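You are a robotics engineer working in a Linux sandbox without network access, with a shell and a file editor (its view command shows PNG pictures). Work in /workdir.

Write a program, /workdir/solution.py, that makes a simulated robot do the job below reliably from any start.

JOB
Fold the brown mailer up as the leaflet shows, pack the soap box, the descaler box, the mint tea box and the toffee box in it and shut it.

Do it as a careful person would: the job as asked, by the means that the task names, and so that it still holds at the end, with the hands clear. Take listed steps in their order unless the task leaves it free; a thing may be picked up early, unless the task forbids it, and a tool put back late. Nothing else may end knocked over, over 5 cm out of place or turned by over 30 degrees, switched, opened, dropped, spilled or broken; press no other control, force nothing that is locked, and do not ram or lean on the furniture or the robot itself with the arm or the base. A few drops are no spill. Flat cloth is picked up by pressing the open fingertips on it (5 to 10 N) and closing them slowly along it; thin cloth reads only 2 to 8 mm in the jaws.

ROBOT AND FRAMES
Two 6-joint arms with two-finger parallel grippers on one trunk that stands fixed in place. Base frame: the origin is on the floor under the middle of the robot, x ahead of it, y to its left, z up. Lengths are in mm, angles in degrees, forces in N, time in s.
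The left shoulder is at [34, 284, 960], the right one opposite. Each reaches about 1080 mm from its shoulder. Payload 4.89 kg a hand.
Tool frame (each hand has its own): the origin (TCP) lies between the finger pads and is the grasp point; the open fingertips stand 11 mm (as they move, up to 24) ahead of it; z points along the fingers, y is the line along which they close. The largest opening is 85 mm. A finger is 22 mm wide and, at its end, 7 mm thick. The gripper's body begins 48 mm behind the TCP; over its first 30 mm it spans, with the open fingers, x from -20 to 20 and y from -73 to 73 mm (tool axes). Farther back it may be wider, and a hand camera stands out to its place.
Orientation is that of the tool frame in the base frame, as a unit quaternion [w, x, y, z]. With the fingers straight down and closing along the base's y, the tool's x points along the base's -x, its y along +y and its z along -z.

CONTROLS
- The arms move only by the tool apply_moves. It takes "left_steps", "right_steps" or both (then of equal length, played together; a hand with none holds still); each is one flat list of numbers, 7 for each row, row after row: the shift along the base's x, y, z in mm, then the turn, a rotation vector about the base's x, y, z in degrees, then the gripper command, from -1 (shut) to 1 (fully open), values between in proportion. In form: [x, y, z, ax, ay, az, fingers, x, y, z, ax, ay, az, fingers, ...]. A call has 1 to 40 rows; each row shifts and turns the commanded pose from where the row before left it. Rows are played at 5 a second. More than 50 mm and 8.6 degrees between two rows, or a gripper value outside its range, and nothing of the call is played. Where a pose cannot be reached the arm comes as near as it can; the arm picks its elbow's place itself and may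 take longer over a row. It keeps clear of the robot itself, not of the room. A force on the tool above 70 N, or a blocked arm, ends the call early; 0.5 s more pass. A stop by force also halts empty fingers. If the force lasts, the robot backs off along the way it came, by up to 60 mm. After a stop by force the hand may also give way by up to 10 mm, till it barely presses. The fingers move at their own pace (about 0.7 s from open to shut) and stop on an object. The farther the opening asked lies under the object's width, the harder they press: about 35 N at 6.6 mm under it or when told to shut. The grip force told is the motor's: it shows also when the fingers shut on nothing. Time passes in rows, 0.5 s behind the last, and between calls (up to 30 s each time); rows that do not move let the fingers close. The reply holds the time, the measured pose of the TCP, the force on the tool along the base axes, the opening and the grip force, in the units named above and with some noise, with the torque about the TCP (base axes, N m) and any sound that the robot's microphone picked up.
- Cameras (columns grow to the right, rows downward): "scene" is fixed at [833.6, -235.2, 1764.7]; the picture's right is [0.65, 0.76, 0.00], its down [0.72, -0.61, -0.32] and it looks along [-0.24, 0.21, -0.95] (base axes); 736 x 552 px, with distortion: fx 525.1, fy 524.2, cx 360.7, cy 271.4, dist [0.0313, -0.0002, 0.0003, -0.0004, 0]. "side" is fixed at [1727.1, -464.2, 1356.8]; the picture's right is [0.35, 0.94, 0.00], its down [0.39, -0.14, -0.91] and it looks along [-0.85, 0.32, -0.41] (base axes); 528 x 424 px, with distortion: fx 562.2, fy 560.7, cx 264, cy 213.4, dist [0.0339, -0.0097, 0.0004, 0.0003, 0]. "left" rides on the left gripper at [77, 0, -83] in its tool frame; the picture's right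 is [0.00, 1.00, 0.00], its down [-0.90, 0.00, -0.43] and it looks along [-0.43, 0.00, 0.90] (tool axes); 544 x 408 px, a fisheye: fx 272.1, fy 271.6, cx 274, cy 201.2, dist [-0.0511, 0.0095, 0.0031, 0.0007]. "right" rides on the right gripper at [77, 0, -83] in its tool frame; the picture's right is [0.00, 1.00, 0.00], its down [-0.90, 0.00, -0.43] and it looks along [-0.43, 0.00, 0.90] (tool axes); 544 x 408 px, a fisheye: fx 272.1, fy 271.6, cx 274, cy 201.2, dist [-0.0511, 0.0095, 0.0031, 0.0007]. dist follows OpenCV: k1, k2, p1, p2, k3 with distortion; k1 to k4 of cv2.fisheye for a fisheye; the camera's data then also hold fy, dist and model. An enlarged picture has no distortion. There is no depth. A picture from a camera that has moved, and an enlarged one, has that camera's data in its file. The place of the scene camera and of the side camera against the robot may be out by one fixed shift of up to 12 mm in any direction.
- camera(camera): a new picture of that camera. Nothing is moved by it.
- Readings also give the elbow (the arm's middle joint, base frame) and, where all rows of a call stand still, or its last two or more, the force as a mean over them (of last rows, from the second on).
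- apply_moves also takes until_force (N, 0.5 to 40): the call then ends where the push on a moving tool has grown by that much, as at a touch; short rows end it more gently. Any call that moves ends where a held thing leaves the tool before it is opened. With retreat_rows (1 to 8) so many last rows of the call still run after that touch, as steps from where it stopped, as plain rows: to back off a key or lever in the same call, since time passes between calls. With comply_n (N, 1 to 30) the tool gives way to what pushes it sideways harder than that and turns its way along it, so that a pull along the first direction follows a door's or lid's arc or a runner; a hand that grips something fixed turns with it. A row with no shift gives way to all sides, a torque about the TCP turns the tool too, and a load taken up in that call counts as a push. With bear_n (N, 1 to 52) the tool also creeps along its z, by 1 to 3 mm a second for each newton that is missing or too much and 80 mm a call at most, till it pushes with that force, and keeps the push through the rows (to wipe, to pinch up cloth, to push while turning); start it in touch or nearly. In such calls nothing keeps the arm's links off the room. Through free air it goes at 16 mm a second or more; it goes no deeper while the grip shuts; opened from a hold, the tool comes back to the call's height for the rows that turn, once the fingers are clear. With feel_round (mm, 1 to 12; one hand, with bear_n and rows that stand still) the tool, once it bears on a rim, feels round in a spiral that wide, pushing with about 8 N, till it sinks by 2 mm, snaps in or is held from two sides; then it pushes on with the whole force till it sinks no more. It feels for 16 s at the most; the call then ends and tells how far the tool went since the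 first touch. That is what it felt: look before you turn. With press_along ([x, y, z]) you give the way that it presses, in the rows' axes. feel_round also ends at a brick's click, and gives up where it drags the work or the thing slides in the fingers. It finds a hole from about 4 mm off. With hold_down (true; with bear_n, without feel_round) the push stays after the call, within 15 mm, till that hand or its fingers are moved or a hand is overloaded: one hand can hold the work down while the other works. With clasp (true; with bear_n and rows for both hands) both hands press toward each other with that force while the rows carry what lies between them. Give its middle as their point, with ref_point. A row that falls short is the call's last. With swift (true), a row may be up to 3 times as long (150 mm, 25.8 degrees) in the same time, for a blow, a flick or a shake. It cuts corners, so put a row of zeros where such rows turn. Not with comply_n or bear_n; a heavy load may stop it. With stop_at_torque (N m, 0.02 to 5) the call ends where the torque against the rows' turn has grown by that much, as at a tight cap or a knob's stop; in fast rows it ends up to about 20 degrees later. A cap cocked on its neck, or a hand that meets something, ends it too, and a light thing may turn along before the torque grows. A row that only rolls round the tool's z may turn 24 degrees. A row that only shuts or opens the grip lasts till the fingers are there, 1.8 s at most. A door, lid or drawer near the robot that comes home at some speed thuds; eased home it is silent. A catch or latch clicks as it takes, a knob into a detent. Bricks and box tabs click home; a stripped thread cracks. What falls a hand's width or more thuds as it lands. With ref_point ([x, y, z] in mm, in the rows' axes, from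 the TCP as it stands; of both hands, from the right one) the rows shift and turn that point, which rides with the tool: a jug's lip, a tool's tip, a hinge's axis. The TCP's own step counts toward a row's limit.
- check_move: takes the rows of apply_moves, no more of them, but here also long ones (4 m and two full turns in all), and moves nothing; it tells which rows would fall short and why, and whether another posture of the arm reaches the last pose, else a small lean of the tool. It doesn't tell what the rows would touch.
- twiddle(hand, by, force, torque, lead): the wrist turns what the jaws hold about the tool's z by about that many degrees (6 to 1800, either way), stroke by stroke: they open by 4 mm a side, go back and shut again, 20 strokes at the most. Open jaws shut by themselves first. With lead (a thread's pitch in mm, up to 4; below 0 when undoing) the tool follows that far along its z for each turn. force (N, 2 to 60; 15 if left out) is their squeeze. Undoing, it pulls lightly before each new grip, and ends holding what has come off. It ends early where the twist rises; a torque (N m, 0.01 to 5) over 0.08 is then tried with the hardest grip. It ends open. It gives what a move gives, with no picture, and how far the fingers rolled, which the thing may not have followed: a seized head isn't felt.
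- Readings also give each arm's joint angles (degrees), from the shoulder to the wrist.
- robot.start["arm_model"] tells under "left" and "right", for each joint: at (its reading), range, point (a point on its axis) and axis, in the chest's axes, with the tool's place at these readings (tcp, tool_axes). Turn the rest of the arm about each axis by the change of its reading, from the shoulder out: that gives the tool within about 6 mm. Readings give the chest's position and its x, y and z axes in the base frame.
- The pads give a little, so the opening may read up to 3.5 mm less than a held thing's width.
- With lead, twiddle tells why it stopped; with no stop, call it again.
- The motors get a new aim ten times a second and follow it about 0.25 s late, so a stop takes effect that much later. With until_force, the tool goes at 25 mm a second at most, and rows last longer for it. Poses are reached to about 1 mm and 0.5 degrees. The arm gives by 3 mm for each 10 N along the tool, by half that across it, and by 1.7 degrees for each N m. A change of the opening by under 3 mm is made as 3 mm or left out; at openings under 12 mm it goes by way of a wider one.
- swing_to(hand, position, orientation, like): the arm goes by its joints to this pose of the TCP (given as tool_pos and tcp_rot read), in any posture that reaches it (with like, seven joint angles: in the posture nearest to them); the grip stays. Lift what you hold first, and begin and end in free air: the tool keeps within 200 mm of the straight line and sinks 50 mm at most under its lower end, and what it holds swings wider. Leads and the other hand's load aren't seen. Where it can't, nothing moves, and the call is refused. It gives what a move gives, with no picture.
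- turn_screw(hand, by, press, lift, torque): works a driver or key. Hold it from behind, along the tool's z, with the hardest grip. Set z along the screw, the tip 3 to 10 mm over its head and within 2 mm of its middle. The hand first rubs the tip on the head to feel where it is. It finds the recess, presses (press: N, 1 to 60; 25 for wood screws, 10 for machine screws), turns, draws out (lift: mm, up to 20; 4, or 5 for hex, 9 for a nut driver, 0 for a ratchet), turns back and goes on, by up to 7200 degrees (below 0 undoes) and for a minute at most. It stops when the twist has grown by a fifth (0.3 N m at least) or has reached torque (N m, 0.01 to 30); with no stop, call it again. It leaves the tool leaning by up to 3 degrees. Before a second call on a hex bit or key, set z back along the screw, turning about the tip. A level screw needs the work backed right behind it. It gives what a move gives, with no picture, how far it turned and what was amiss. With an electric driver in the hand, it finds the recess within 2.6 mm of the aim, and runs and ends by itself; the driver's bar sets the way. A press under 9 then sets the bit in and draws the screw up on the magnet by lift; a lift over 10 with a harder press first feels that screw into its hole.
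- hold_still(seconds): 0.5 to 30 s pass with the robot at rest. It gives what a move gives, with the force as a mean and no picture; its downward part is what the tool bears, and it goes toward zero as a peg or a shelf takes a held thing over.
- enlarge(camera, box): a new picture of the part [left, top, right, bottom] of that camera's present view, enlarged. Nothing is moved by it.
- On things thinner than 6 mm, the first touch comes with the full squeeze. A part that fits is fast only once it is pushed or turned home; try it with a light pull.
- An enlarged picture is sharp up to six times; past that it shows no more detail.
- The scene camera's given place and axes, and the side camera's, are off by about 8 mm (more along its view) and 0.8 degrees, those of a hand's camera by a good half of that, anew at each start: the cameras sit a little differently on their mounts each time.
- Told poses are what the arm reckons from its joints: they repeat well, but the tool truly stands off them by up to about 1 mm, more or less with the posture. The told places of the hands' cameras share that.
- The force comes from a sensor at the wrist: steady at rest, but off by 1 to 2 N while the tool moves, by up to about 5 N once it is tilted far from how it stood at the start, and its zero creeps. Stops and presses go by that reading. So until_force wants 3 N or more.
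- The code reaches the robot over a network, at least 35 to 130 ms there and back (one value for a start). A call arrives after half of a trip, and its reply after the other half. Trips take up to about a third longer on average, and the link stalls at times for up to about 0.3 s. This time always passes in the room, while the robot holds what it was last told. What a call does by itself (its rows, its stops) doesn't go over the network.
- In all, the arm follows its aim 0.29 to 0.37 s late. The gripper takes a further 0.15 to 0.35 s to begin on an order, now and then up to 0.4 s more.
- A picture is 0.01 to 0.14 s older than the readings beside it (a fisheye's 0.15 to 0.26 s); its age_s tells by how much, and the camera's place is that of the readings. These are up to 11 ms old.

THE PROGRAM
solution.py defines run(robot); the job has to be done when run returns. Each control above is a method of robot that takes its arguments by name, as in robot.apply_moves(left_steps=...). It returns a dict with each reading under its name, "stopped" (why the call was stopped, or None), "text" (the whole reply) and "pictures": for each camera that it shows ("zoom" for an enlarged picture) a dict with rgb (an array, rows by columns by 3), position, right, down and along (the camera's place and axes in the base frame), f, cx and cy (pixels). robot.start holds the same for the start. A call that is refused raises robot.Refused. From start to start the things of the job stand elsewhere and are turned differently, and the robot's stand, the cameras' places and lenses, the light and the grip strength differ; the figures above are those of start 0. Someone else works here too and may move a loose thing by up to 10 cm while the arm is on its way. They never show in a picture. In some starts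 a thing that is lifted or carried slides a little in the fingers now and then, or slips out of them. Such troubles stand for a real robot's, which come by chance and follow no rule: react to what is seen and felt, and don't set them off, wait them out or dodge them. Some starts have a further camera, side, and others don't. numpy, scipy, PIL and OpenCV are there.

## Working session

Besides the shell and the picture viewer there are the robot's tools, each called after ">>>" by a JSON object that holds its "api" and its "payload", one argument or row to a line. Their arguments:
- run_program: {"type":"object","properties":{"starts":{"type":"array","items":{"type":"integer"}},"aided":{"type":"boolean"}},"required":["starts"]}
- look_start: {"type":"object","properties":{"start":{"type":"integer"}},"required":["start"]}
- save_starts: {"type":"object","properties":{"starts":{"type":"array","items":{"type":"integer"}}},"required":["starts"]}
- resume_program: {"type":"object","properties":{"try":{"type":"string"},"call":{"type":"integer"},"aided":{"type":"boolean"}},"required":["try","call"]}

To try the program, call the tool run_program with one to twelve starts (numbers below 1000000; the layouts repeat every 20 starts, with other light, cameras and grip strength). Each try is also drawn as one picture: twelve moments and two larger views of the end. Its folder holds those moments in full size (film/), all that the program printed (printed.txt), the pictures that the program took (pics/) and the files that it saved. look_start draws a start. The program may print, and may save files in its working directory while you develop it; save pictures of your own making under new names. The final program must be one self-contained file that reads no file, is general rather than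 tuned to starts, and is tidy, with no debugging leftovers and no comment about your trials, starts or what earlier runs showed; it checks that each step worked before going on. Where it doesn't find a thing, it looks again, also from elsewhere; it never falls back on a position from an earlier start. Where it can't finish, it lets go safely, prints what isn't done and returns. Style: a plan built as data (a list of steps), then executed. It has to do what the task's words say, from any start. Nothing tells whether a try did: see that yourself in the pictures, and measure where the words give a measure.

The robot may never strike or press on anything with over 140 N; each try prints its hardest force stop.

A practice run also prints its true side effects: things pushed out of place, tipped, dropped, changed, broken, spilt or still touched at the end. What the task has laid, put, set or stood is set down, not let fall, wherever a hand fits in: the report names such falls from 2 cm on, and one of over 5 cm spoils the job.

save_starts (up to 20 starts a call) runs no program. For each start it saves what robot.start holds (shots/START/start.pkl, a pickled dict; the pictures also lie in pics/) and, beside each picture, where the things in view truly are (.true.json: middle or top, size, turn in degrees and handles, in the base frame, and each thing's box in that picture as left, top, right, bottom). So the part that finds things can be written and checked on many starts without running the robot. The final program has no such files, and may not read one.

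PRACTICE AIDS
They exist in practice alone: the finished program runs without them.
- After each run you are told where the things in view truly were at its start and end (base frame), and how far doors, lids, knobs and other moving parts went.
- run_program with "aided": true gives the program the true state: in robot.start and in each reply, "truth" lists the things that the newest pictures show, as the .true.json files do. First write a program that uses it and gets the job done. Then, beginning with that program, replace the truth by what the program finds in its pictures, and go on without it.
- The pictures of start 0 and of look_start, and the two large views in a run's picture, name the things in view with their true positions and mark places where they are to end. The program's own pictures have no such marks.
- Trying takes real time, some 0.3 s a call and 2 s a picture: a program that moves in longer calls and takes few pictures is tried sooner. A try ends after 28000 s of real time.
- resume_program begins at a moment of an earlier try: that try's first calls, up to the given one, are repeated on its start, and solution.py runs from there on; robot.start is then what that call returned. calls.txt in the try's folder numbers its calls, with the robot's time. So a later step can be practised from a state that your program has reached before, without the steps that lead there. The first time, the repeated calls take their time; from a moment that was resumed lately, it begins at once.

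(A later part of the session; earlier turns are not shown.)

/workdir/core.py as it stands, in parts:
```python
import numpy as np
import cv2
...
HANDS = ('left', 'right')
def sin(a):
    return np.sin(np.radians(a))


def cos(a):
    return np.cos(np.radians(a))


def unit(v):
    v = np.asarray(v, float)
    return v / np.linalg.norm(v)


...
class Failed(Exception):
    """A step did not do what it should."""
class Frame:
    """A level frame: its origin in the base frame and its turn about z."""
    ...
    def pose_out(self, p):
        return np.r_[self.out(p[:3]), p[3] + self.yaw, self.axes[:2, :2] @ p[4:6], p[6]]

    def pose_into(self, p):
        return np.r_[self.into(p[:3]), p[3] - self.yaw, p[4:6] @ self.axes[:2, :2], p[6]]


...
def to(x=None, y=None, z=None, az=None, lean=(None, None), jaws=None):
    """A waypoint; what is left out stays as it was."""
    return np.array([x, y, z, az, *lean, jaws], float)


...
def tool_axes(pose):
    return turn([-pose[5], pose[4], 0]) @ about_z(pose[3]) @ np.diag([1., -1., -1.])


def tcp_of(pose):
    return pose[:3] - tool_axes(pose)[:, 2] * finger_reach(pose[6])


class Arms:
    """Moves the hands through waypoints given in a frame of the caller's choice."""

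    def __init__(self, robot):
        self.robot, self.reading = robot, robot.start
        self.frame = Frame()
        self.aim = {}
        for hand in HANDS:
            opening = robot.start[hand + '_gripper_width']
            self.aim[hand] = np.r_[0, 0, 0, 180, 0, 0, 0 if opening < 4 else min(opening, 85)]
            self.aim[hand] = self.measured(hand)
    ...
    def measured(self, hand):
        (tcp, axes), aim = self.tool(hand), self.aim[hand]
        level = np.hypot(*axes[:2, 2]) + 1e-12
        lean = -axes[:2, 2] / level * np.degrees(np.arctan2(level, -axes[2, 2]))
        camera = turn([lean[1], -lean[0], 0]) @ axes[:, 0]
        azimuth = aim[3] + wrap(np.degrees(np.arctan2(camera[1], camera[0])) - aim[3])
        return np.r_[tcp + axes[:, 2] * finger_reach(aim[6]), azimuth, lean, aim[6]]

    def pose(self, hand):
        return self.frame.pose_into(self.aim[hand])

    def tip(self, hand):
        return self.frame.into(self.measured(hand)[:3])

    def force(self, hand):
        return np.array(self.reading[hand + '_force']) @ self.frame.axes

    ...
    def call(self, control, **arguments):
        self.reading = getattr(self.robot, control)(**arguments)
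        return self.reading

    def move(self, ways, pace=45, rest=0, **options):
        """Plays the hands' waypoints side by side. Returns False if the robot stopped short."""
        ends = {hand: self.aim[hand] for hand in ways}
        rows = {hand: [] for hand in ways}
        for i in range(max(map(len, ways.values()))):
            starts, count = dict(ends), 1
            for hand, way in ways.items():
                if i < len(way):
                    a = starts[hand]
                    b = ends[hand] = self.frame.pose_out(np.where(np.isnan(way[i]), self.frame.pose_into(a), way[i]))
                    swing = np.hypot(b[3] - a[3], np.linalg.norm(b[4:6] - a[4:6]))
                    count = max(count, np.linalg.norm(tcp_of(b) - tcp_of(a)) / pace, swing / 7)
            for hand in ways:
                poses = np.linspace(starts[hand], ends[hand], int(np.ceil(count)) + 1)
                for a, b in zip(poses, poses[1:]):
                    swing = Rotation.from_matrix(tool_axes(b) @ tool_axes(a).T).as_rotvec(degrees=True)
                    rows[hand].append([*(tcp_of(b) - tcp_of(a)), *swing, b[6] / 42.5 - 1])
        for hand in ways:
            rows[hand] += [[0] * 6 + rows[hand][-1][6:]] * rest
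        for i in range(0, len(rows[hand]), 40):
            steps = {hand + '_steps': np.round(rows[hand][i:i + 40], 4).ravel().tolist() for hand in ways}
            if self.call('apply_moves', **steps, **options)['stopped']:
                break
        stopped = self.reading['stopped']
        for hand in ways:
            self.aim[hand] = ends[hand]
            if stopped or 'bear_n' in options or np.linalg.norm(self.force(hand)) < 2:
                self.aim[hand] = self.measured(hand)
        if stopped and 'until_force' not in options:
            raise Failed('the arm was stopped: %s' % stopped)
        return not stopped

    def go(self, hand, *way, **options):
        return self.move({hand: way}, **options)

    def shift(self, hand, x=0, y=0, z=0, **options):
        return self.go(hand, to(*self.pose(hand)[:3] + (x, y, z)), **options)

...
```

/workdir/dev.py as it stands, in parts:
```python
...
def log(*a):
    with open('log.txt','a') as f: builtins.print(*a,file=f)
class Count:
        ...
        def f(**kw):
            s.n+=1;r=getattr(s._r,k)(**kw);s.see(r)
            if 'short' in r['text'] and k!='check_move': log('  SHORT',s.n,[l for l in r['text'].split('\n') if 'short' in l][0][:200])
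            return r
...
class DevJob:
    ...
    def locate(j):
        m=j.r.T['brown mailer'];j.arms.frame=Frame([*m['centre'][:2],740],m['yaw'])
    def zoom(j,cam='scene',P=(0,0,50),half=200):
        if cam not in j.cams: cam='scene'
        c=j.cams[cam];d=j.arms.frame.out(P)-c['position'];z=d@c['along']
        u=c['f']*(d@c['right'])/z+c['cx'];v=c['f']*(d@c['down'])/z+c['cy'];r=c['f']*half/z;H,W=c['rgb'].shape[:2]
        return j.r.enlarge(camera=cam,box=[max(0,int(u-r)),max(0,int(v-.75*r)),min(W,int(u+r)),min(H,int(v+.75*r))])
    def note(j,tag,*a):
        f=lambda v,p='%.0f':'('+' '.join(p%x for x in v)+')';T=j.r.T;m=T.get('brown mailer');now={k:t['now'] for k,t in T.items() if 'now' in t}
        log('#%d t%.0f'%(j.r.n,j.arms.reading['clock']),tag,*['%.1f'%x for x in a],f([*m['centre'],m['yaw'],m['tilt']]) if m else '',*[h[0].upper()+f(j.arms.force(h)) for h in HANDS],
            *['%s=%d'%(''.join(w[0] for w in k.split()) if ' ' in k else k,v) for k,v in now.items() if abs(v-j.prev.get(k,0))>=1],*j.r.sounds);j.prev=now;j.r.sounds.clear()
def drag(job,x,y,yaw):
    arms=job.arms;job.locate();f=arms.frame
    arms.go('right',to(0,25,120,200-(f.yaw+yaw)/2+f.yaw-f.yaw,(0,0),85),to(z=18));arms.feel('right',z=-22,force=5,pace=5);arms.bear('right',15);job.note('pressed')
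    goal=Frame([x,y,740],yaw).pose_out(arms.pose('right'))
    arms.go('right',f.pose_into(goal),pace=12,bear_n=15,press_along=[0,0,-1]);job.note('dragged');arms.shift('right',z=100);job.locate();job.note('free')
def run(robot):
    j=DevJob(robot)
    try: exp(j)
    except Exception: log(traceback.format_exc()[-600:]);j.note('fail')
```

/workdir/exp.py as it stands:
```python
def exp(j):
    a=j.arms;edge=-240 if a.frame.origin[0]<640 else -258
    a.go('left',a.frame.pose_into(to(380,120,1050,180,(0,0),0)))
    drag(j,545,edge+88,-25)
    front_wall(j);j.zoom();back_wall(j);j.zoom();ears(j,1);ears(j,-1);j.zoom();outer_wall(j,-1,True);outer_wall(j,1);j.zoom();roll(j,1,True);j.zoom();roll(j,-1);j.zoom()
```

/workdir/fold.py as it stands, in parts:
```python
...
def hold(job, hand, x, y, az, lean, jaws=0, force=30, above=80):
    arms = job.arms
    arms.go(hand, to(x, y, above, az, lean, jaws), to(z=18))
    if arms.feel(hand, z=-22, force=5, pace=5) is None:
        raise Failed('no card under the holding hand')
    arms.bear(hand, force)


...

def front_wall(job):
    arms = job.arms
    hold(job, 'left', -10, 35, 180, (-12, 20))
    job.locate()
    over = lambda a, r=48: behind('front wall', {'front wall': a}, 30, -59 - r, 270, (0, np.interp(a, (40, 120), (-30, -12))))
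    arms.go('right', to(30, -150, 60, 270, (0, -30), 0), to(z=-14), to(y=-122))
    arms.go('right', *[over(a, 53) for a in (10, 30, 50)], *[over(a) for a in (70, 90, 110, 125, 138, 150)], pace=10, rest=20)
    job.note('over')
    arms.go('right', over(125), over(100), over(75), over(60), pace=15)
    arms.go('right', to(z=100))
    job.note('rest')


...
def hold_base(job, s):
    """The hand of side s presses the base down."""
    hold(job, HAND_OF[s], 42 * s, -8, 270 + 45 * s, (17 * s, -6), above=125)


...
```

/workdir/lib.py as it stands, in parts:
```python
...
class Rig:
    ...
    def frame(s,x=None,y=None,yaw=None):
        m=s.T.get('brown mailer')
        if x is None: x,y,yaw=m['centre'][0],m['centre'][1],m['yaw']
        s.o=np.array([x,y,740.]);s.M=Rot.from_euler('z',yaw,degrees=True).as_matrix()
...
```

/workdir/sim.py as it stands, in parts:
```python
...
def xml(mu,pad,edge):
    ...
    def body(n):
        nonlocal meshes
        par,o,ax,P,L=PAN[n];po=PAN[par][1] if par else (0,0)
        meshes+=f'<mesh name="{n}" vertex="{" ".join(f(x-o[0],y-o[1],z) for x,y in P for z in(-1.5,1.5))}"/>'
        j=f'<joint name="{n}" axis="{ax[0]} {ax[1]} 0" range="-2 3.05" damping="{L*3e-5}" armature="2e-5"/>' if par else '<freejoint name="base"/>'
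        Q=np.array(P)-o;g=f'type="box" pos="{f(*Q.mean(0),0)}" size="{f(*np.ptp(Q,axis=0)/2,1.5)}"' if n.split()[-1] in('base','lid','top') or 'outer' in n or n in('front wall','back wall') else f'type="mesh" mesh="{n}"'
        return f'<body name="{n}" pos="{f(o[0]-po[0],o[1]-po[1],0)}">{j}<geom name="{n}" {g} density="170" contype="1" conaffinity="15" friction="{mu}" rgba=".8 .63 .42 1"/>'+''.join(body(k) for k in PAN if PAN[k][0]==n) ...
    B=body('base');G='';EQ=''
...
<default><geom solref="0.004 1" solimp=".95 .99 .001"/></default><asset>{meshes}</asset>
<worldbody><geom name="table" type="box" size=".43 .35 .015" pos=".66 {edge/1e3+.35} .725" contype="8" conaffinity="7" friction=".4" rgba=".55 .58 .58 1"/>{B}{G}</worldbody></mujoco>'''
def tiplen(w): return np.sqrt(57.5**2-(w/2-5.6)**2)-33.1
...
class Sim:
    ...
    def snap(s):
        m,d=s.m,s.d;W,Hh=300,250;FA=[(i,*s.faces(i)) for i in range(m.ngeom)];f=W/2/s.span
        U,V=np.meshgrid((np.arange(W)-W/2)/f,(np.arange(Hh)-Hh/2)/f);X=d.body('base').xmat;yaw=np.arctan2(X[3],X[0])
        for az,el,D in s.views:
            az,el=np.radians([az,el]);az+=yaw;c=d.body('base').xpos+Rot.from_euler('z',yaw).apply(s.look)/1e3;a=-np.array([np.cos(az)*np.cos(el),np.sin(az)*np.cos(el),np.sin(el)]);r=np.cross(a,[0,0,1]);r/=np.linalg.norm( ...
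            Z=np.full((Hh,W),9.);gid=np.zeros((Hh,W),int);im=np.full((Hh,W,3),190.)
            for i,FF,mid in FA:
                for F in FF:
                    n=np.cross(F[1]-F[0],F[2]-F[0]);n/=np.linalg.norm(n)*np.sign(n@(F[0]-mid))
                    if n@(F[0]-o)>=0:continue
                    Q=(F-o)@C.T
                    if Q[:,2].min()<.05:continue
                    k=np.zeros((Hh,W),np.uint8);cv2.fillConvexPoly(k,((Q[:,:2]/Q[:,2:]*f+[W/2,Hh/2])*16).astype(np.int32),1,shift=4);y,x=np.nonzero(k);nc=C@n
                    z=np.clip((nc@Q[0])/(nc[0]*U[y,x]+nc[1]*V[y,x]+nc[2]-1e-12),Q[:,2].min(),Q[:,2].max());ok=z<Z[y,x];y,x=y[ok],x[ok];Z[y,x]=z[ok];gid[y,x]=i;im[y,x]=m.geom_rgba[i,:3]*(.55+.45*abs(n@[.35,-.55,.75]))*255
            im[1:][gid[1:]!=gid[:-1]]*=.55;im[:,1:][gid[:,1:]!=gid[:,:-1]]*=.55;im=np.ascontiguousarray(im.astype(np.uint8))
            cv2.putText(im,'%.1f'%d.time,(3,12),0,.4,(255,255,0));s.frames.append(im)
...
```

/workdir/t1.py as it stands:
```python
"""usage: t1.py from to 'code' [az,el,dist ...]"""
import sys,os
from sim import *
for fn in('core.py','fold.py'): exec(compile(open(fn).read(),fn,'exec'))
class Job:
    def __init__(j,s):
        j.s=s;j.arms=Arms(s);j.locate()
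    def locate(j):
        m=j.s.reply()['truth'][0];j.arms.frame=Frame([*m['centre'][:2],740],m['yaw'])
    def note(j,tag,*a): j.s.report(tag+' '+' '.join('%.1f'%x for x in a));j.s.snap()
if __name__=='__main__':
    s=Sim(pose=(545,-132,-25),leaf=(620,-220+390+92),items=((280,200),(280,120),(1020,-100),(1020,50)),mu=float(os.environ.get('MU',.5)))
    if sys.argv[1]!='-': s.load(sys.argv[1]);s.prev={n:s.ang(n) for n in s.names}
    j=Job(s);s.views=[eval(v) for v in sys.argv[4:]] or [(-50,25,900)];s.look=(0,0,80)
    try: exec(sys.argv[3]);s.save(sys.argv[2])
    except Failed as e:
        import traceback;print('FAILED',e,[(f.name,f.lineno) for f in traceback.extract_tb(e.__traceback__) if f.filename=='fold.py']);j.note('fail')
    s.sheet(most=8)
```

```bash
cd /workdir
python - <<'E'
s=open('core.py').read()
a=s.index("    def move(");b=s.index("    def go(")
s=s[:a]+'''    def move(self, ways, pace=45, rest=0, **options):
        """Plays the hands' waypoints side by side. Returns False if the robot stopped at a touch."""
        paths = {hand: [self.aim[hand]] for hand in ways}
        for i in range(max(map(len, ways.values()))):
            ends, count = {}, 1
            for hand, way in ways.items():
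                a, wish = paths[hand][-1], way[i] if i < len(way) else to()
                b = ends[hand] = self.frame.pose_out(np.where(np.isnan(wish), self.frame.pose_into(a), wish))
                swing = np.hypot(b[3] - a[3], np.linalg.norm(b[4:6] - a[4:6]))
                count = max(count, np.linalg.norm(tcp_of(b) - tcp_of(a)) / pace, swing / 7)
            for hand, path in paths.items():
                path += list(np.linspace(path[-1], ends[hand], int(np.ceil(count)) + 1)[1:])
        return self.play({hand: path[1:] + path[-1:] * rest for hand, path in paths.items()}, **options)

    def play(self, paths, **options):
        done, total = 0, min(map(len, paths.values()))
        while done < total:
            parts = {hand: [self.aim[hand]] + path[done:done + 40] for hand, path in paths.items()}
            steps = {hand + '_steps': [number for a, b in zip(part, part[1:]) for number in row_between(a, b)]
                     for hand, part in parts.items()}
            stopped = self.call('apply_moves', **steps, **options)['stopped']
            row = re.search(r'row (\\d+)', stopped or '')
            played = min(int(row[1]) if row else 40, total - done)
            for hand, part in parts.items():
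                self.aim[hand] = part[played]
                if stopped or 'bear_n' in options or np.linalg.norm(self.force(hand)) < 2:
                    self.aim[hand] = self.measured(hand)
            if stopped and 'left the tool' in stopped:
                self.move({hand: [self.frame.pose_into(part[played])] for hand, part in parts.items()})
            elif stopped and 'until_force' in options and 'limit' not in stopped:
                return False
            elif stopped:
                raise Failed('the arm was stopped: %s' % stopped)
            done += played
        return True

'''+s[b:]
s=s.replace("import numpy as np","import re\n\nimport numpy as np",1).replace('''

class Arms:''','''

def row_between(a, b):
    swing = Rotation.from_matrix(tool_axes(b) @ tool_axes(a).T).as_rotvec(degrees=True)
    return np.round([*(tcp_of(b) - tcp_of(a)), *swing, b[6] / 42.5 - 1], 4).tolist()


class Arms:''')
open('core.py','w').write(s)
s=open('dev.py').read()
a=s.index('def drag(');b=s.index('def run(')
open('dev.py','w').write((s[:a]+s[b:]).replace("log(traceback.format_exc()[-600:])","log('FAILED',repr(e)[:300],[(f.name,f.lineno) for f in traceback.extract_tb(e.__traceback__)])").replace("except Exception:","except Exception as e:"))
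s=open('fold.py').read()
s=s.replace("def front_wall(job):\n    arms = job.arms\n",'''def drag(job, x, y, yaw):
    arms = job.arms
    job.locate()
    here = arms.frame
    hold(job, 'right', 0, 25, 200 - (here.yaw + yaw) / 2, (0, 0), 85, 12, above=100)
    goal = here.pose_into(Frame([x, y, 740], yaw).pose_out(arms.pose('right')))
    arms.go('right', goal, pace=12, bear_n=12, press_along=[0, 0, -1])
    job.note('dragged', *arms.tip('right') - goal[:3])
    arms.shift('right', z=100)
    job.locate()


def front_wall(job):
    arms = job.arms
    arms.go('right', to(30, -150, 60, 270, (0, -30), 0))
''')
open('fold.py','w').write(s)
s=open('t1.py').read().replace("('core.py','fold.py')","('core.py','fold.py','exp.py')").replace("    def note(","    def zoom(j,*a,**k): pass\n    def note(");open('t1.py','w').write(s)
E
sed -i 's/    drag(j,545,edge+88,-25)/    drag(j,545,edge+88,-25);drag(j,545,edge+88,-25)/' exp.py
python t1.py - f 'exp(j)' | grep -E "FAIL|arms=|lim=|pinch|leaf" | cut -c1-200; cat core.py fold.py dev.py exp.py > solution.py
```

```text
FAILED the arm was stopped: force over 70 [('back_wall', 132)]
fail  t=71 (474 -111 -22) fw=96 bw=5 lid=10 tf=-36 lfe=-60 lbe=54 llw=-73 low=63 lwt=-17 liw=27 rfe=-36 row=42 | L>liw:68 L>lwt:2 R_body>tf:58 | arms=11 Rcam~lid=6 Rcam~tf=8 Rpal~tf=-1 Rcou~tf=3 Rlin~
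```

```bash
cd /workdir && python t1.py - f 'exp(j)' | cut -c1-170
```

```text
dragged -0.5 1.2 0.1 t=9 (545 -150 -25)  | R>base:11 R>bw:6 | 
dragged -0.8 1.3 -0.0 t=15 (545 -150 -25)  | R>base:10 R>bw:3 | 
over  t=35 (546 -149 -24) fw=151 bw=25 lfe=-58 low=36 rfe=-58 row=37 | L>base:46 R>fw:12 | Lcou~lid=6
rest  t=38 (546 -149 -24) fw=84 bw=29 lfe=-30 low=34 rfe=-30 row=35 | L>base:46 R>fw:4 | 
edge 0.3 4.0 t=54 (547 -150 -24) bw=23 lid=-16 low=37 | L>base:30 R>rlw:0 R+back>rlw:0 R+coupler>rlw:18 R>table:4 R+link>lid:3 | Rcou~lid=2 Rlin~lid=-1 Rcou~tf=9 Rlin~tf=
loaded  t=55 (547 -150 -24)  | R>table:5 L>base:30 R+link>lid:3 R+coupler>rlw:1 | Rcou~lid=1 Rlin~lid=0 Rlin~tf=5 Rcou~rlw=1 Rlin~rlw=-1
prised  t=57 (547 -150 -24) bw=27 lid=-14 | L>base:30 R+link>lid:2 R+link>rlw:0 R+back>rlw:0 | Rcou~lid=1 Rlin~lid=0 Rlin~tf=5 Rcou~rlw=2 Rlin~rlw=-1
prised  t=58 (547 -150 -24) bw=38 lid=-9 low=34 row=33 | L>base:30 R+back>rlw:0 | 
prised  t=60 (547 -150 -24) bw=51 lid=-7 lbe=-4 low=29 rbe=-4 row=28 | L>base:29 R+back>rlw:1 | 
rest  t=61 (546 -150 -24) bw=33 lid=-16 lbe=0 low=35 rbe=0 rlw=0 row=34 | L>base:29 | 
FAILED the arm was stopped: force over 70 [('back_wall', 132)]
fail  t=71 (474 -111 -22) fw=96 bw=5 lid=10 tf=-36 lfe=-60 lbe=54 llw=-73 low=63 lwt=-17 liw=27 rfe=-36 row=42 | L>liw:68 L>lwt:2 R_body>tf:58 | arms=11 Rcam~lid=6 Rcam~t
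```

```bash
cd /workdir && python - <<'E'
s=open('sim.py').read()
a=s.index("        Q=np.array(P)-o;g=");b=s.index("        return f'<body name=\"{n}\" pos")
s=s[:a]+"        g=f'type=\"mesh\" mesh=\"{n}\"'\n"+s[b:]
s=s.replace('''.725" contype="8" conaffinity="7" friction=".4" rgba=".55 .58 .58 1"/>''','''.725" contype="0" conaffinity="6" friction=".4" rgba=".55 .58 .58 1"/><geom name="plane" type="plane" size="2 2 1" pos="0 0 .74" contype="0" conaffinity="1" friction=".4"/>''').replace("for i in range(m.ngeom)]","for i in range(m.ngeom) if i!=1]")
open('sim.py','w').write(s)
E
python t1.py - f 'exp(j)' | grep -E "FAIL|arms=|lim=|pinch|leaf" | cut -c1-200
```

```text
under  t=72 (545 -149 -25)  | L>liw:30 | arms=13 Rlin~tf=8
at  t=112 (544 -153 -26)  | L>base:30 | arms=24 rtabl=30
at  t=146 (543 -153 -26)  | R>base:30 | lleaf=25 ltabl=30
over  t=152 (543 -153 -26) bw=76 lbe=162 | R>base:30 L>lbe:1 L-back>lbe:1 | lleaf=29 ltabl=27 Lblo~lid=4 Lblo~llw=4 Lcou~llw=8
pinch  t=219 (544 -149 -23) fw=82 bw=82 rwt=90 riw=90 | L>base:32 R>row:34 R>riw:42 | 
pinch  t=243 (550 -149 -23) lwt=91 liw=90 | R>base:10 L>low:32 L>liw:52 R-coupler>rwt:9 R-coupler>riw:6 | 
```

```bash
cd /workdir && sed -i 's/42 \* s, -8, 270 + 45 \* s, (17 \* s, -6)/34 * s, -8, 270 + 55 * s, (15 * s, -6)/' fold.py; python t1.py - f 'exp(j)' | grep -E "FAIL|arms=|lim=|pinch|leaf" | cut -c1-200;  cat core.py fold.py dev.py exp.py > solution.py
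```

```text
under  t=72 (545 -149 -25)  | L>liw:30 | arms=13 Rlin~tf=8
at  t=112 (544 -153 -26)  | L>base:30 | arms=16 rtabl=30
at  t=146 (543 -153 -26)  | R>base:30 | lleaf=25 ltabl=30
over  t=152 (543 -153 -26) bw=76 lbe=162 | R>base:30 L>lbe:2 L-back>lbe:2 | arms=28 lleaf=29 ltabl=27 rcard=29 Lblo~lid=4 Rcou~lid=9 Lblo~llw=4 Lcou~llw=8 Rcou~rlw=9
roll  t=214 (544 -150 -23) rwt=79 | L>base:32 R>riw:3 | arms=23
roll  t=215 (544 -149 -23) rfe=92 rbe=92 rwt=90 riw=27 | L>base:32 R>riw:3 | arms=20
roll  t=216 (544 -148 -23) bw=83 rfe=89 rbe=89 row=88 rwt=95 riw=40 | L>base:32 R>riw:3 | arms=20
roll  t=217 (544 -148 -23) rwt=100 riw=54 | L>base:32 R>riw:3 | arms=22
roll  t=218 (544 -149 -23) rwt=103 riw=66 | L>base:31 R>riw:3 | arms=25
pinch  t=220 (544 -149 -23) fw=82 bw=82 rwt=90 riw=90 | L>base:31 R>row:35 R>riw:43 | arms=26
rest  t=222 (544 -148 -23)  | L>base:32 | arms=26
up  t=235 (544 -147 -22) low=85 lwt=8 liw=6 | R>base:31 L-back>liw:1 | arms=23
roll  t=241 (544 -148 -22) lfe=91 lbe=91 lwt=91 liw=24 | R>base:31 L>liw:2 | arms=28
roll  t=242 (544 -148 -22) lfe=90 lbe=90 low=89 lwt=95 liw=40 | R>base:30 L>liw:2 | arms=29
pinch  t=246 (544 -147 -22) lwt=90 liw=90 | R>base:34 L>low:43 L>liw:39 | 
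```

>>> {"api": "run_program", "payload": {
  "starts": [0],
  "aided": true
}}

```text
start 0: the program ran to its end; ended at 78 s after 38 calls; force stops 0; side effects: none; picture: runs/010_start0/film.png
truly, at the start (base frame, mm): brown mailer middle [632.0, -95.0, 741.0], turned -5.0 degrees; soap box middle [433.0, 116.0, 749.0], turned 87.0 degrees; brown mailer inside top [632.0, -91.0, 743.0], turned -5.0 degrees; descaler box middle [303.0, 104.0, 748.0], turned 34.0 degrees; mint tea box middle [987.0, -96.0, 749.0], turned 14.0 degrees; toffee box middle [829.0, 18.0, 748.0], turned -130.0 degrees; leaflet middle [562.0, 314.0, 873.0], turned 5.0 degrees; brown mailer tuck flap middle [657.0, 166.0, 741.0], turned to -0.0 degrees (shut 90.0, open 0.0); brown mailer left lid wing middle [540.0, 93.0, 741.0], turned to 0.0 degrees (shut 90.0, open 0.0); brown mailer front wall middle [623.0, -184.0, 741.0], turned to 0.0 degrees (shut 90.0, open 0.0); brown mailer right front ear middle [744.0, -194.0, 741.0], turned to -0.0 degrees (shut 90.0, open 0.0); brown mailer lid middle [649.0, 82.0, 741.0], turned to -0.0 degrees (shut 90.0, open 0.0); brown mailer left front ear middle [503.0, -171.0, 741.0], turned to -0.0 degrees (shut 90.0, open 0.0); brown mailer left back ear middle [519.0, 4.0, 741.0], turned to 0.0 degrees (shut 90.0, open 0.0); brown mailer back wall middle [640.0, -6.0, 741.0], turned to -0.0 degrees (shut 90.0, open 0.0); brown mailer right outer wall middle [760.0, -107.0, 741.0], turned to -0.0 degrees (shut 90.0, open 0.0)
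truly, at the end (base frame, mm): brown mailer middle [555.0, -147.0, 748.0], turned -19.0 degrees; soap box middle [433.0, 116.0, 749.0], turned 87.0 degrees; brown mailer inside top [556.0, -144.0, 749.0], turned -19.0 degrees; descaler box middle [303.0, 104.0, 748.0], turned 34.0 degrees; mint tea box middle [987.0, -96.0, 749.0], turned 14.0 degrees; toffee box middle [829.0, 18.0, 748.0], turned -130.0 degrees; brown mailer front wall middle [536.0, -204.0, 785.0], turned to 82.3 degrees (shut 90.0, open 0.0); brown mailer left front ear middle [420.0, -168.0, 784.0], turned to -8.0 degrees (shut 90.0, open 0.0); brown mailer left outer wall middle [433.0, -106.0, 748.0], turned to 0.1 degrees (shut 90.0, open 0.0); brown mailer back wall middle [583.0, -63.0, 742.0], turned to 7.8 degrees (shut 90.0, open 0.0); brown mailer left wall top middle [400.0, -96.0, 748.0], turned to -0.0 degrees (shut 90.0, open 0.0); brown mailer left back ear middle [468.0, -26.0, 742.0], turned to 0.0 degrees (shut 90.0, open 0.0); brown mailer right lid wing middle [715.0, -14.0, 743.0], turned to 1.0 degrees (shut 90.0, open 0.0); brown mailer left inner wall middle [369.0, -85.0, 749.0], turned to -0.0 degrees (shut 90.0, open 0.0); brown mailer right front ear middle [649.0, -246.0, 784.0], turned to -8.0 degrees (shut 90.0, open 0.0); brown mailer right outer wall middle [677.0, -189.0, 748.0], turned to 0.0 degrees (shut 90.0, open 0.0)
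truly, parts that move: brown mailer tuck flap turns from 90 (shut) to 0 (open) degrees: -0 at the start, -0 to 0.1 on the way, 0.1 at the end; brown mailer left lid wing turns from 90 (shut) to 0 (open) degrees: 0 at the start, 0 to 0.2 on the way, 0.2 at the end; brown mailer front wall turns from 90 (shut) to 0 (open) degrees: 0 at the start, 0 to 144.4 on the way, 82.3 at the end; brown mailer right front ear turns from 90 (shut) to 0 (open) degrees: -0 at the start, -22.1 to -0 on the way, -8 at the end; brown mailer lid turns from 90 (shut) to 0 (open) degrees: -0 at the start, -0 to 14.7 on the way, 14.7 at the end; brown mailer left front ear turns from 90 (shut) to 0 (open) degrees: -0 at the start, -22.1 to -0 on the way, -8 at the end; brown mailer left back ear turns from 90 (shut) to 0 (open) degrees: 0 at the start, 0 to 0 on the way, 0 at the end; brown mailer back wall turns from 90 (shut) to 0 (open) degrees: -0 at the start, -0 to 33.3 on the way, 7.8 at the end
```

```bash
cd /workdir; cut -c1-260 runs/010*/log.txt
```

```text
#5 t10 dragged 1.7 0.6 -2.8 (568 -138 741 -16 0) L(-1 -0 -0) R(1 2 7)
#11 t19 dragged 2.1 1.4 -0.2 (554 -147 741 -19 0) L(-1 -0 -0) R(2 2 13)
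#18 t40 over (554 -148 741 -19 0) L(-7 2 30) R(-2 -8 6) fw=144 rfe=-22 lfe=-22
#20 t44 rest (555 -148 741 -19 0) L(-6 2 30) R(0 0 -1) fw=82 rfe=-8 lfe=-8
#30 t63 edge -0.0 -1.7 (555 -148 741 -19 0) L(-7 3 30) R(-0 -2 2)
#31 t65 loaded (555 -148 741 -19 0) L(-7 3 30) R(4 8 5)
#32 t67 prised (555 -148 741 -19 0) L(-7 2 30) R(1 6 0) lid=7 bw=8 rlw=5
#33 t68 prised (555 -149 741 -19 0) L(-7 2 30) R(2 7 0) lid=13 bw=19 rlw=7
#34 t70 prised (555 -149 741 -19 0) L(-6 2 30) R(2 6 2) lid=14 bw=33
#35 t71 rest (555 -149 741 -19 0) L(-6 1 30) R(-0 -1 0) bw=7 rlw=1
  SHORT 36 left hand out of reach, approached as far as the arm can: row 8 (row 8: the arm would meet the other arm; short by 21.0 mm and 2.0 degrees)
  SHORT 37 left hand out of reach, approached as far as the arm can: row 1 (row 1: the arm would meet the other arm; short by 36.0 mm and 3.0 degrees)
FAILED Failed('no card under the holding hand') [('run', 437), ('exp', 443), ('back_wall', 307), ('hold', 245)]
#38 t78 fail (555 -147 748 -19 7) L(-0 -1 -1) R(0 0 -0)
```

View /workdir/runs/010_start0/film.png

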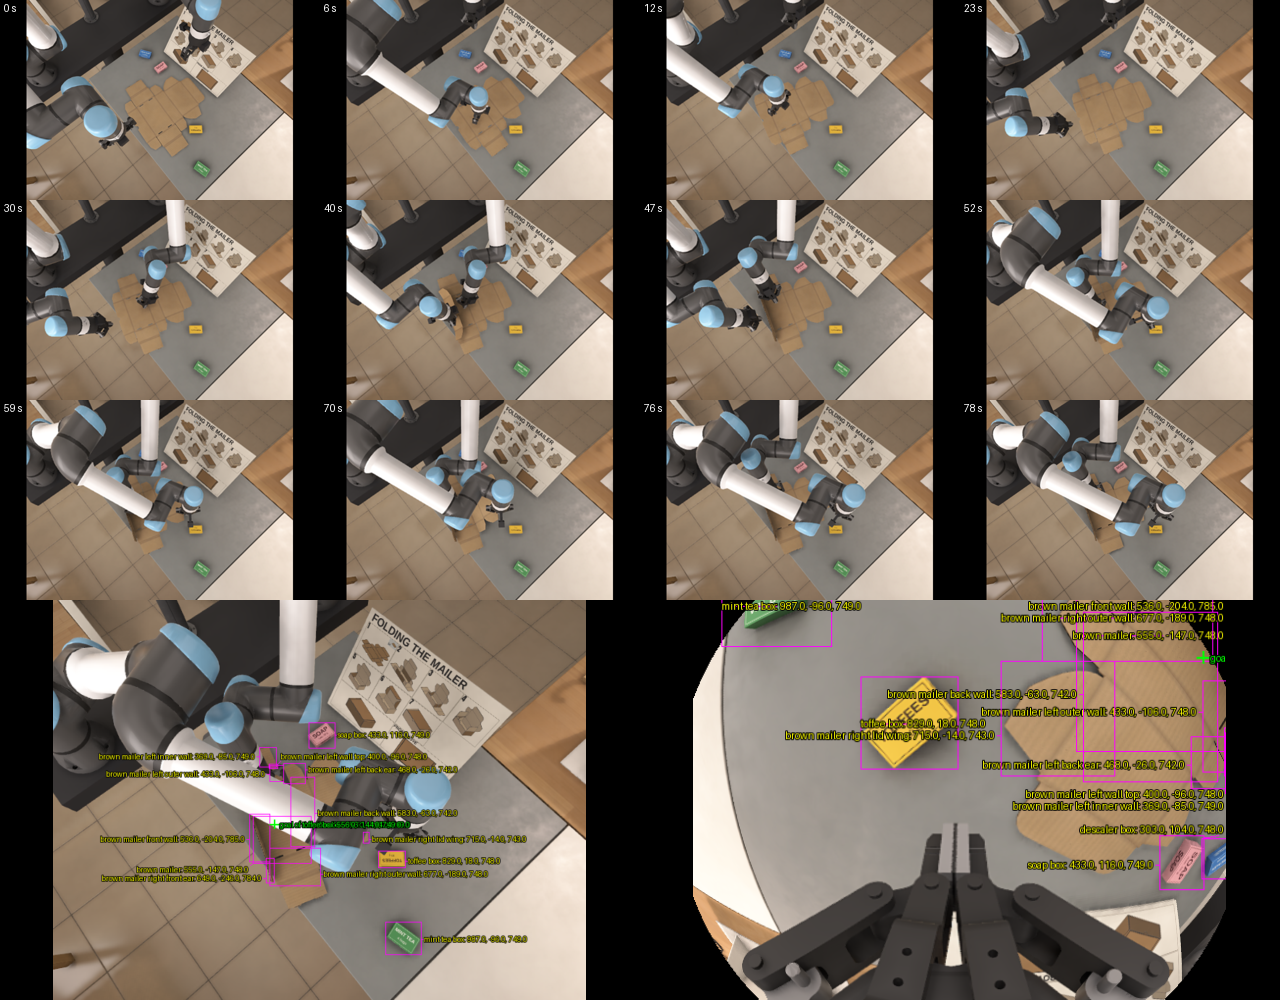

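```bash
cd /workdir && cat > body.py <<'E'


# ---------------------------------------------------------------- the shape of the arms

UPPER_ARM, FOREARM, WRIST_OFFSET = 425, 392, 134


def balls(a, b, radius, count):
    return np.c_[np.linspace(a, b, count), np.full(count, radius)]


class Body:
    """One arm in its elbow-up posture, as a chain of balls."""

    def __init__(self, start, hand):
        self.foot = np.array(start['arm_model'][hand]['point'][0]) + start['chest position']
        self.side = np.sign(self.foot[1])

    def shape(self, pose):
        """The balls (x, y, z, radius) of the arm and of the hand, and how far the pose is within reach (mm)."""
        axes, tcp = tool_axes(pose), tcp_of(pose)
        x, y, z = axes.T
        wrist = tcp - 242 * z
        span = wrist - self.foot
        pan = np.arctan2(span[1], span[0]) + self.side * np.arcsin(min(1, WRIST_OFFSET / np.hypot(*span[:2])))
        ahead, left = np.array([np.cos(pan), np.sin(pan), 0]), np.array([-np.sin(pan), np.cos(pan), 0])
        inward, neck = -self.side * left, unit(np.cross(z, left))
        knee = wrist - 100 * neck
        chord = knee - WRIST_OFFSET * inward - self.foot
        length = np.linalg.norm(chord)
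        along = min(UPPER_ARM, (UPPER_ARM ** 2 - FOREARM ** 2 + length ** 2) / (2 * length))
        elbow = self.foot + (along * chord + np.sqrt(UPPER_ARM ** 2 - along ** 2) * np.cross(chord, left)) / length
        roll = np.degrees(np.arccos(np.clip(-x @ neck, -1, 1)))
        arm = np.vstack([balls(self.foot + 138 * inward, elbow + 138 * inward, 52, 9),
                         balls(elbow + 27 * inward, elbow + 147 * inward, 56, 4),
                         balls(elbow + 7 * inward, knee - 127 * inward, 40, 12),
                         balls(knee - 147 * inward, knee, 41, 5), balls(knee - 10 * neck, wrist + 10 * neck, 41, 4),
                         balls(wrist - 20 * z, tcp - 125 * z, 40, 5)])
        spread, tip = (pose[6] / 2 + 3) * y, pose[:3] - 10 * z
        hand = np.vstack([balls(tcp - 100 * z - 38 * x, tcp - 100 * z + 82 * x, 22, 5),
                          balls(tcp - 62 * z - 54 * y, tcp - 62 * z + 54 * y, 20, 5),
                          balls(tip - spread, tcp - 62 * z - 54 * y, 13, 4),
                          balls(tip + spread, tcp - 62 * z + 54 * y, 13, 4)])
        return arm, hand, min(UPPER_ARM + FOREARM - length, 2 * (170 - roll))


def gap_between(a, b):
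    return (np.linalg.norm(a[:, None, :3] - b[:, :3], axis=2) - a[:, 3:] - b[:, 3]).min()
E
cp exp.py exp_fold.py; cat > exp.py <<'E'
def exp(j):
    import re
    a=j.arms;B={h:Body(j.r.start,h) for h in HANDS};a.frame=Frame([545,-150,740],-25);rng=np.random.default_rng(int(j.r.T['brown mailer']['centre'][0]))
    def probe(h,goal,tag):
        p=a.aim[h];path=np.linspace(p,a.frame.pose_out(goal),41);o=HANDS[h=='left']
        r=j.r.check_move(**{h+'_steps':[n for u,v in zip(path,path[1:]) for n in row_between(u,v)]});t=r['text'];m=re.search(r'rows? (\d+)',t)
        O=B[o].shape(a.aim[o]);S=[B[h].shape(q) for q in path];G=np.array([(gap_between(s[0],O[0]),gap_between(s[1],O[0]),gap_between(s[0],O[1]),s[2]) for s in S])
        if m: k=int(m[1]);log(tag,'row',k,G[k-1].round(),G[k].round(),path[k].round(),re.findall(r'row \d+: ([^;]*)',t)[:1] or t[:200])
        else: log(tag,'free',G.min(0).round())
    a.go('left',to(-250,100,200,180,(0,0),0))
    for R in (to(100,220,60,270,(0,0),0),to(0,-20,60,270,(10,-10),0),to(0,250,150,270,(0,0),0)):
        a.go('right',R)
        for k in range(4): probe('left',to(rng.uniform(-150,50),rng.uniform(-150,0),rng.uniform(20,200),180,rng.uniform(-15,15,2),0),'arm')
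    a.go('right',to(200,-100,200,220,(0,0),0));a.frame=Frame([0,0,740],0)
    for g in (to(1100,-100,20,180,(0,0),0),to(1200,0,20,180,(-27,-12),0),to(1200,100,20,180,(-45,-22),0),to(1000,-100,20,180,(30,0),0),to(700,-200,50,400,(0,0),0),to(700,-200,50,-40,(0,0),0),to(100,-150,20,180,(0,0),0),to(150,-250,20,180,(-25,0),0)): probe('right',g,'reachR')
    for g in (to(100,0,20,180,(0,0),0),to(100,250,20,180,(0,0),0),to(150,-30,20,245,(-35,22),0),to(150,-200,20,245,(-35,22),0)): probe('left',g,'reachL')
    a.go('left',to(380,120,310,180,(0,0),0))
    for pace,F,d in ((12,5,-1),(35,12,1),(4,12,-1),(12,30,1),(12,0,-1)):
        j.locate();o=a.frame.origin;hold(j,'right',0,40,200,(0,0),85,F or 12,above=60)
        a.shift('right',x=40*d,pace=pace,**(dict(bear_n=F,press_along=[0,0,-1]) if F else {}));j.note('drag',pace,F,np.linalg.norm(j.r.T['brown mailer']['centre']-o));a.shift('right',z=40)
E
cat core.py body.py fold.py dev.py exp.py > solution.py
```

```text
(no output)
```

>>> {"api": "run_program", "payload": {
  "starts": [14],
  "aided": true
}}

```text
start 14: the program ran to its end; ended at 57 s after 57 calls; force stops 0; side effects: none; picture: runs/011_start14/film.png
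truly, at the start (base frame, mm): brown mailer middle [649.0, -125.0, 741.0], turned -12.0 degrees; soap box middle [326.0, 112.0, 749.0], turned 175.0 degrees; brown mailer inside top [650.0, -121.0, 743.0], turned -12.0 degrees; descaler box middle [515.0, 133.0, 748.0], turned 95.0 degrees; mint tea box middle [979.0, -124.0, 749.0], turned 102.0 degrees; toffee box middle [940.0, 43.0, 748.0], turned 25.0 degrees; leaflet middle [582.0, 340.0, 873.0], turned 0.0 degrees; brown mailer left front ear middle [512.0, -186.0, 741.0], turned to -0.0 degrees (shut 90.0, open 0.0); brown mailer front wall middle [630.0, -212.0, 741.0], turned to 0.0 degrees (shut 90.0, open 0.0); brown mailer tuck flap middle [704.0, 131.0, 741.0], turned to -0.0 degrees (shut 90.0, open 0.0); brown mailer left outer wall middle [523.0, -98.0, 741.0], turned to -0.0 degrees (shut 90.0, open 0.0); brown mailer left wall top middle [490.0, -91.0, 741.0], turned to 0.0 degrees (shut 90.0, open 0.0); brown mailer left inner wall middle [457.0, -84.0, 741.0], turned to 0.0 degrees (shut 90.0, open 0.0); brown mailer left lid wing middle [579.0, 72.0, 741.0], turned to 0.0 degrees (shut 90.0, open 0.0); brown mailer lid middle [686.0, 48.0, 741.0], turned to -0.0 degrees (shut 90.0, open 0.0); brown mailer left back ear middle [549.0, -14.0, 741.0], turned to 0.0 degrees (shut 90.0, open 0.0)
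truly, at the end (base frame, mm): brown mailer middle [629.0, -122.0, 742.0], turned -13.0 degrees; soap box middle [326.0, 112.0, 749.0], turned 175.0 degrees; brown mailer inside top [630.0, -118.0, 743.0], turned -13.0 degrees; descaler box middle [512.0, 135.0, 748.0], turned 91.0 degrees; mint tea box middle [979.0, -124.0, 749.0], turned 102.0 degrees; toffee box middle [940.0, 43.0, 748.0], turned 25.0 degrees; brown mailer back wall middle [650.0, -35.0, 742.0], turned to -0.0 degrees (shut 90.0, open 0.0); brown mailer left back ear middle [532.0, -8.0, 742.0], turned to 0.7 degrees (shut 90.0, open 0.0); brown mailer left outer wall middle [503.0, -92.0, 742.0], turned to 0.1 degrees (shut 90.0, open 0.0); brown mailer front wall middle [608.0, -209.0, 742.0], turned to 0.2 degrees (shut 90.0, open 0.0); brown mailer lid middle [670.0, 51.0, 742.0], turned to 0.0 degrees (shut 90.0, open 0.0); brown mailer right back ear middle [767.0, -64.0, 742.0], turned to 0.5 degrees (shut 90.0, open 0.0); brown mailer right outer wall middle [754.0, -152.0, 742.0], turned to 0.0 degrees (shut 90.0, open 0.0); brown mailer left wall top middle [471.0, -84.0, 742.0], turned to -0.0 degrees (shut 90.0, open 0.0); brown mailer left lid wing middle [564.0, 77.0, 742.0], turned to 0.3 degrees (shut 90.0, open 0.0); brown mailer left front ear middle [491.0, -180.0, 742.0], turned to 0.0 degrees (shut 90.0, open 0.0)
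truly, parts that move: brown mailer left front ear turns from 90 (shut) to 0 (open) degrees: -0 at the start, -0 to -0 on the way, 0 at the end; brown mailer front wall turns from 90 (shut) to 0 (open) degrees: 0 at the start, 0 to 0.2 on the way, 0.2 at the end; brown mailer tuck flap turns from 90 (shut) to 0 (open) degrees: -0 at the start, -0 to -0 on the way, -0 at the end; brown mailer left outer wall turns from 90 (shut) to 0 (open) degrees: -0 at the start, -0 to 0.1 on the way, 0.1 at the end; brown mailer left wall top turns from 90 (shut) to 0 (open) degrees: 0 at the start, 0 to 0 on the way, -0 at the end; brown mailer left inner wall turns from 90 (shut) to 0 (open) degrees: 0 at the start, 0 to 0 on the way, 0 at the end; brown mailer left lid wing turns from 90 (shut) to 0 (open) degrees: 0 at the start, 0 to 0.4 on the way, 0.3 at the end; brown mailer lid turns from 90 (shut) to 0 (open) degrees: -0 at the start, -0 to -0 on the way, 0 at the end
```

```bash
cd /workdir && cut -c1-260 runs/011*/log.txt | sed 's/\. / /g; s/  */ /g'
```

```text
arm row 26 [ -3 111 178 194.] [-10 110 174 186.] [467 -95 856 155 5 -13 0.] ['the arm would meet the other arm']
arm free [ 18 134 230 219.]
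arm row 35 [ -9 72 191 175.] [-16 71 189 169.] [ 451 -149 898 155 14 1 0.] ['the arm would meet the other arm']
arm row 35 [ -0 19 190 189.] [ -6 15 188 183.] [ 542 -153 926 155 -13 1 0.] ['the arm would meet the other arm']
arm row 28 [ 10 6 139 211.] [ 3 -2 137 205.] [ 417 -167 922 155 -2 0 0.] ['the arm would meet the other arm']
arm row 36 [ -6 -9 14 170.] [-13 -13 8 163.] [ 529 -133 839 155 2 -5 0.] ['the arm would meet the other arm']
arm row 36 [ 3 1 98 200.] [ -2 -5 95 195.] [ 522 -165 919 155 -13 3 0.] ['the arm would meet the other arm']
arm row 39 [ -2 4 79 195.] [ -7 -2 75 190.] [ 499 -146 885 155 -10 -6 0.] ['the arm would meet the other arm']
arm free [ 60 124 101 296.]
arm row 26 [ 1 103 162 253.] [ -4 104 156 248.] [ 446 -167 911 155 -5 11 0.] ['the arm would meet the other arm']
arm row 29 [ 7 140 151 243.] [ 5 142 147 237.] [ 444 -111 876 155 -7 -7 0.] ['the arm would meet the other arm']
arm row 21 [ 12 145 155 252.] [ 8 146 148 245.] [432 -95 873 155 -1 -6 0.] ['the arm would meet the other arm']
reachR row 26 [195 511 174 2.] [199 518 173 -9.] [ 954 -179 823 185 -0 -0 0.] ['joint 3 at its end (1 is at the shoulder)']
reachR row 27 [191 538 164 -2.] [190 548 162 -13.] [1032 -106 819 185 -18 -8 0.] ['joint 3 at its end (1 is at the shoulder)']
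reachR row 29 [167 540 136 2.] [177 552 141 -11.] [1058 -17 810 184 -33 -16 0.] ['joint 3 at its end (1 is at the shoulder)']
reachR row 23 [199 471 182 7.] [203 477 178 -5.] [ 866 -196 837 186 17 -0 0.] ['joint 3 at its end (1 is at the shoulder)']
reachR row 33 [225 366 266 -7.] [222 368 264 -17.] [ 697 -222 816 364 -0 -0 0.] ['joint 6 at its end (1 is at the shoulder)']
reachR row 33 [225 370 266 -17.] [222 367 264 -11.] [ 697 -222 816 1 -0 -0 0.] ['joint 6 at its end (1 is at the shoulder)']
reachR row 36 [200 258 166 272.] [207 265 173 265.] [ 158 -168 778 182 -0 -0 0.] ["the arm would meet the robot's body"]
reachR row 26 [252 267 219 332.] [254 270 220 334.] [ 337 -277 823 185 -16 -0 0.] ["the arm would meet the robot's body"]
reachL row 32 [199 192 499 235.] [197 190 503 232.] [152 9 796 175 -0 -0 0.] ["the arm would meet the robot's body"]
reachL row 31 [390 371 622 290.] [395 375 630 289.] [159 204 801 174 -0 -0 0.] ["the arm would meet the robot's body"]
reachL row 34 [225 176 571 116.] [224 175 578 109.] [182 -19 787 232 -30 19 0.] ["the arm would meet the robot's body"]
reachL row 34 [ 90 49 500 103.] [ 85 46 506 97.] [ 182 -163 787 232 -30 19 0.] ["the arm would meet the robot's body"]
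#34 t24 drag 12.0 5.0 21.2 (628 -122 741 -12 0) L(0 -0 0) R(1 -1 4)
#39 t30 drag 35.0 12.0 29.3 (657 -126 741 -12 0) L(0 -0 0) R(-5 -1 11)
#45 t40 drag 4.0 12.0 31.6 (626 -120 741 -13 0) L(-0 -0 0) R(5 -0 10)
#51 t49 drag 12.0 30.0 34.5 (659 -126 741 -12 0) L(-0 -0 0) R(-12 -1 29)
#56 t56 drag 12.0 0.0 29.3 (630 -122 741 -13 0) L(-0 -0 0) R(5 -0 10)
```

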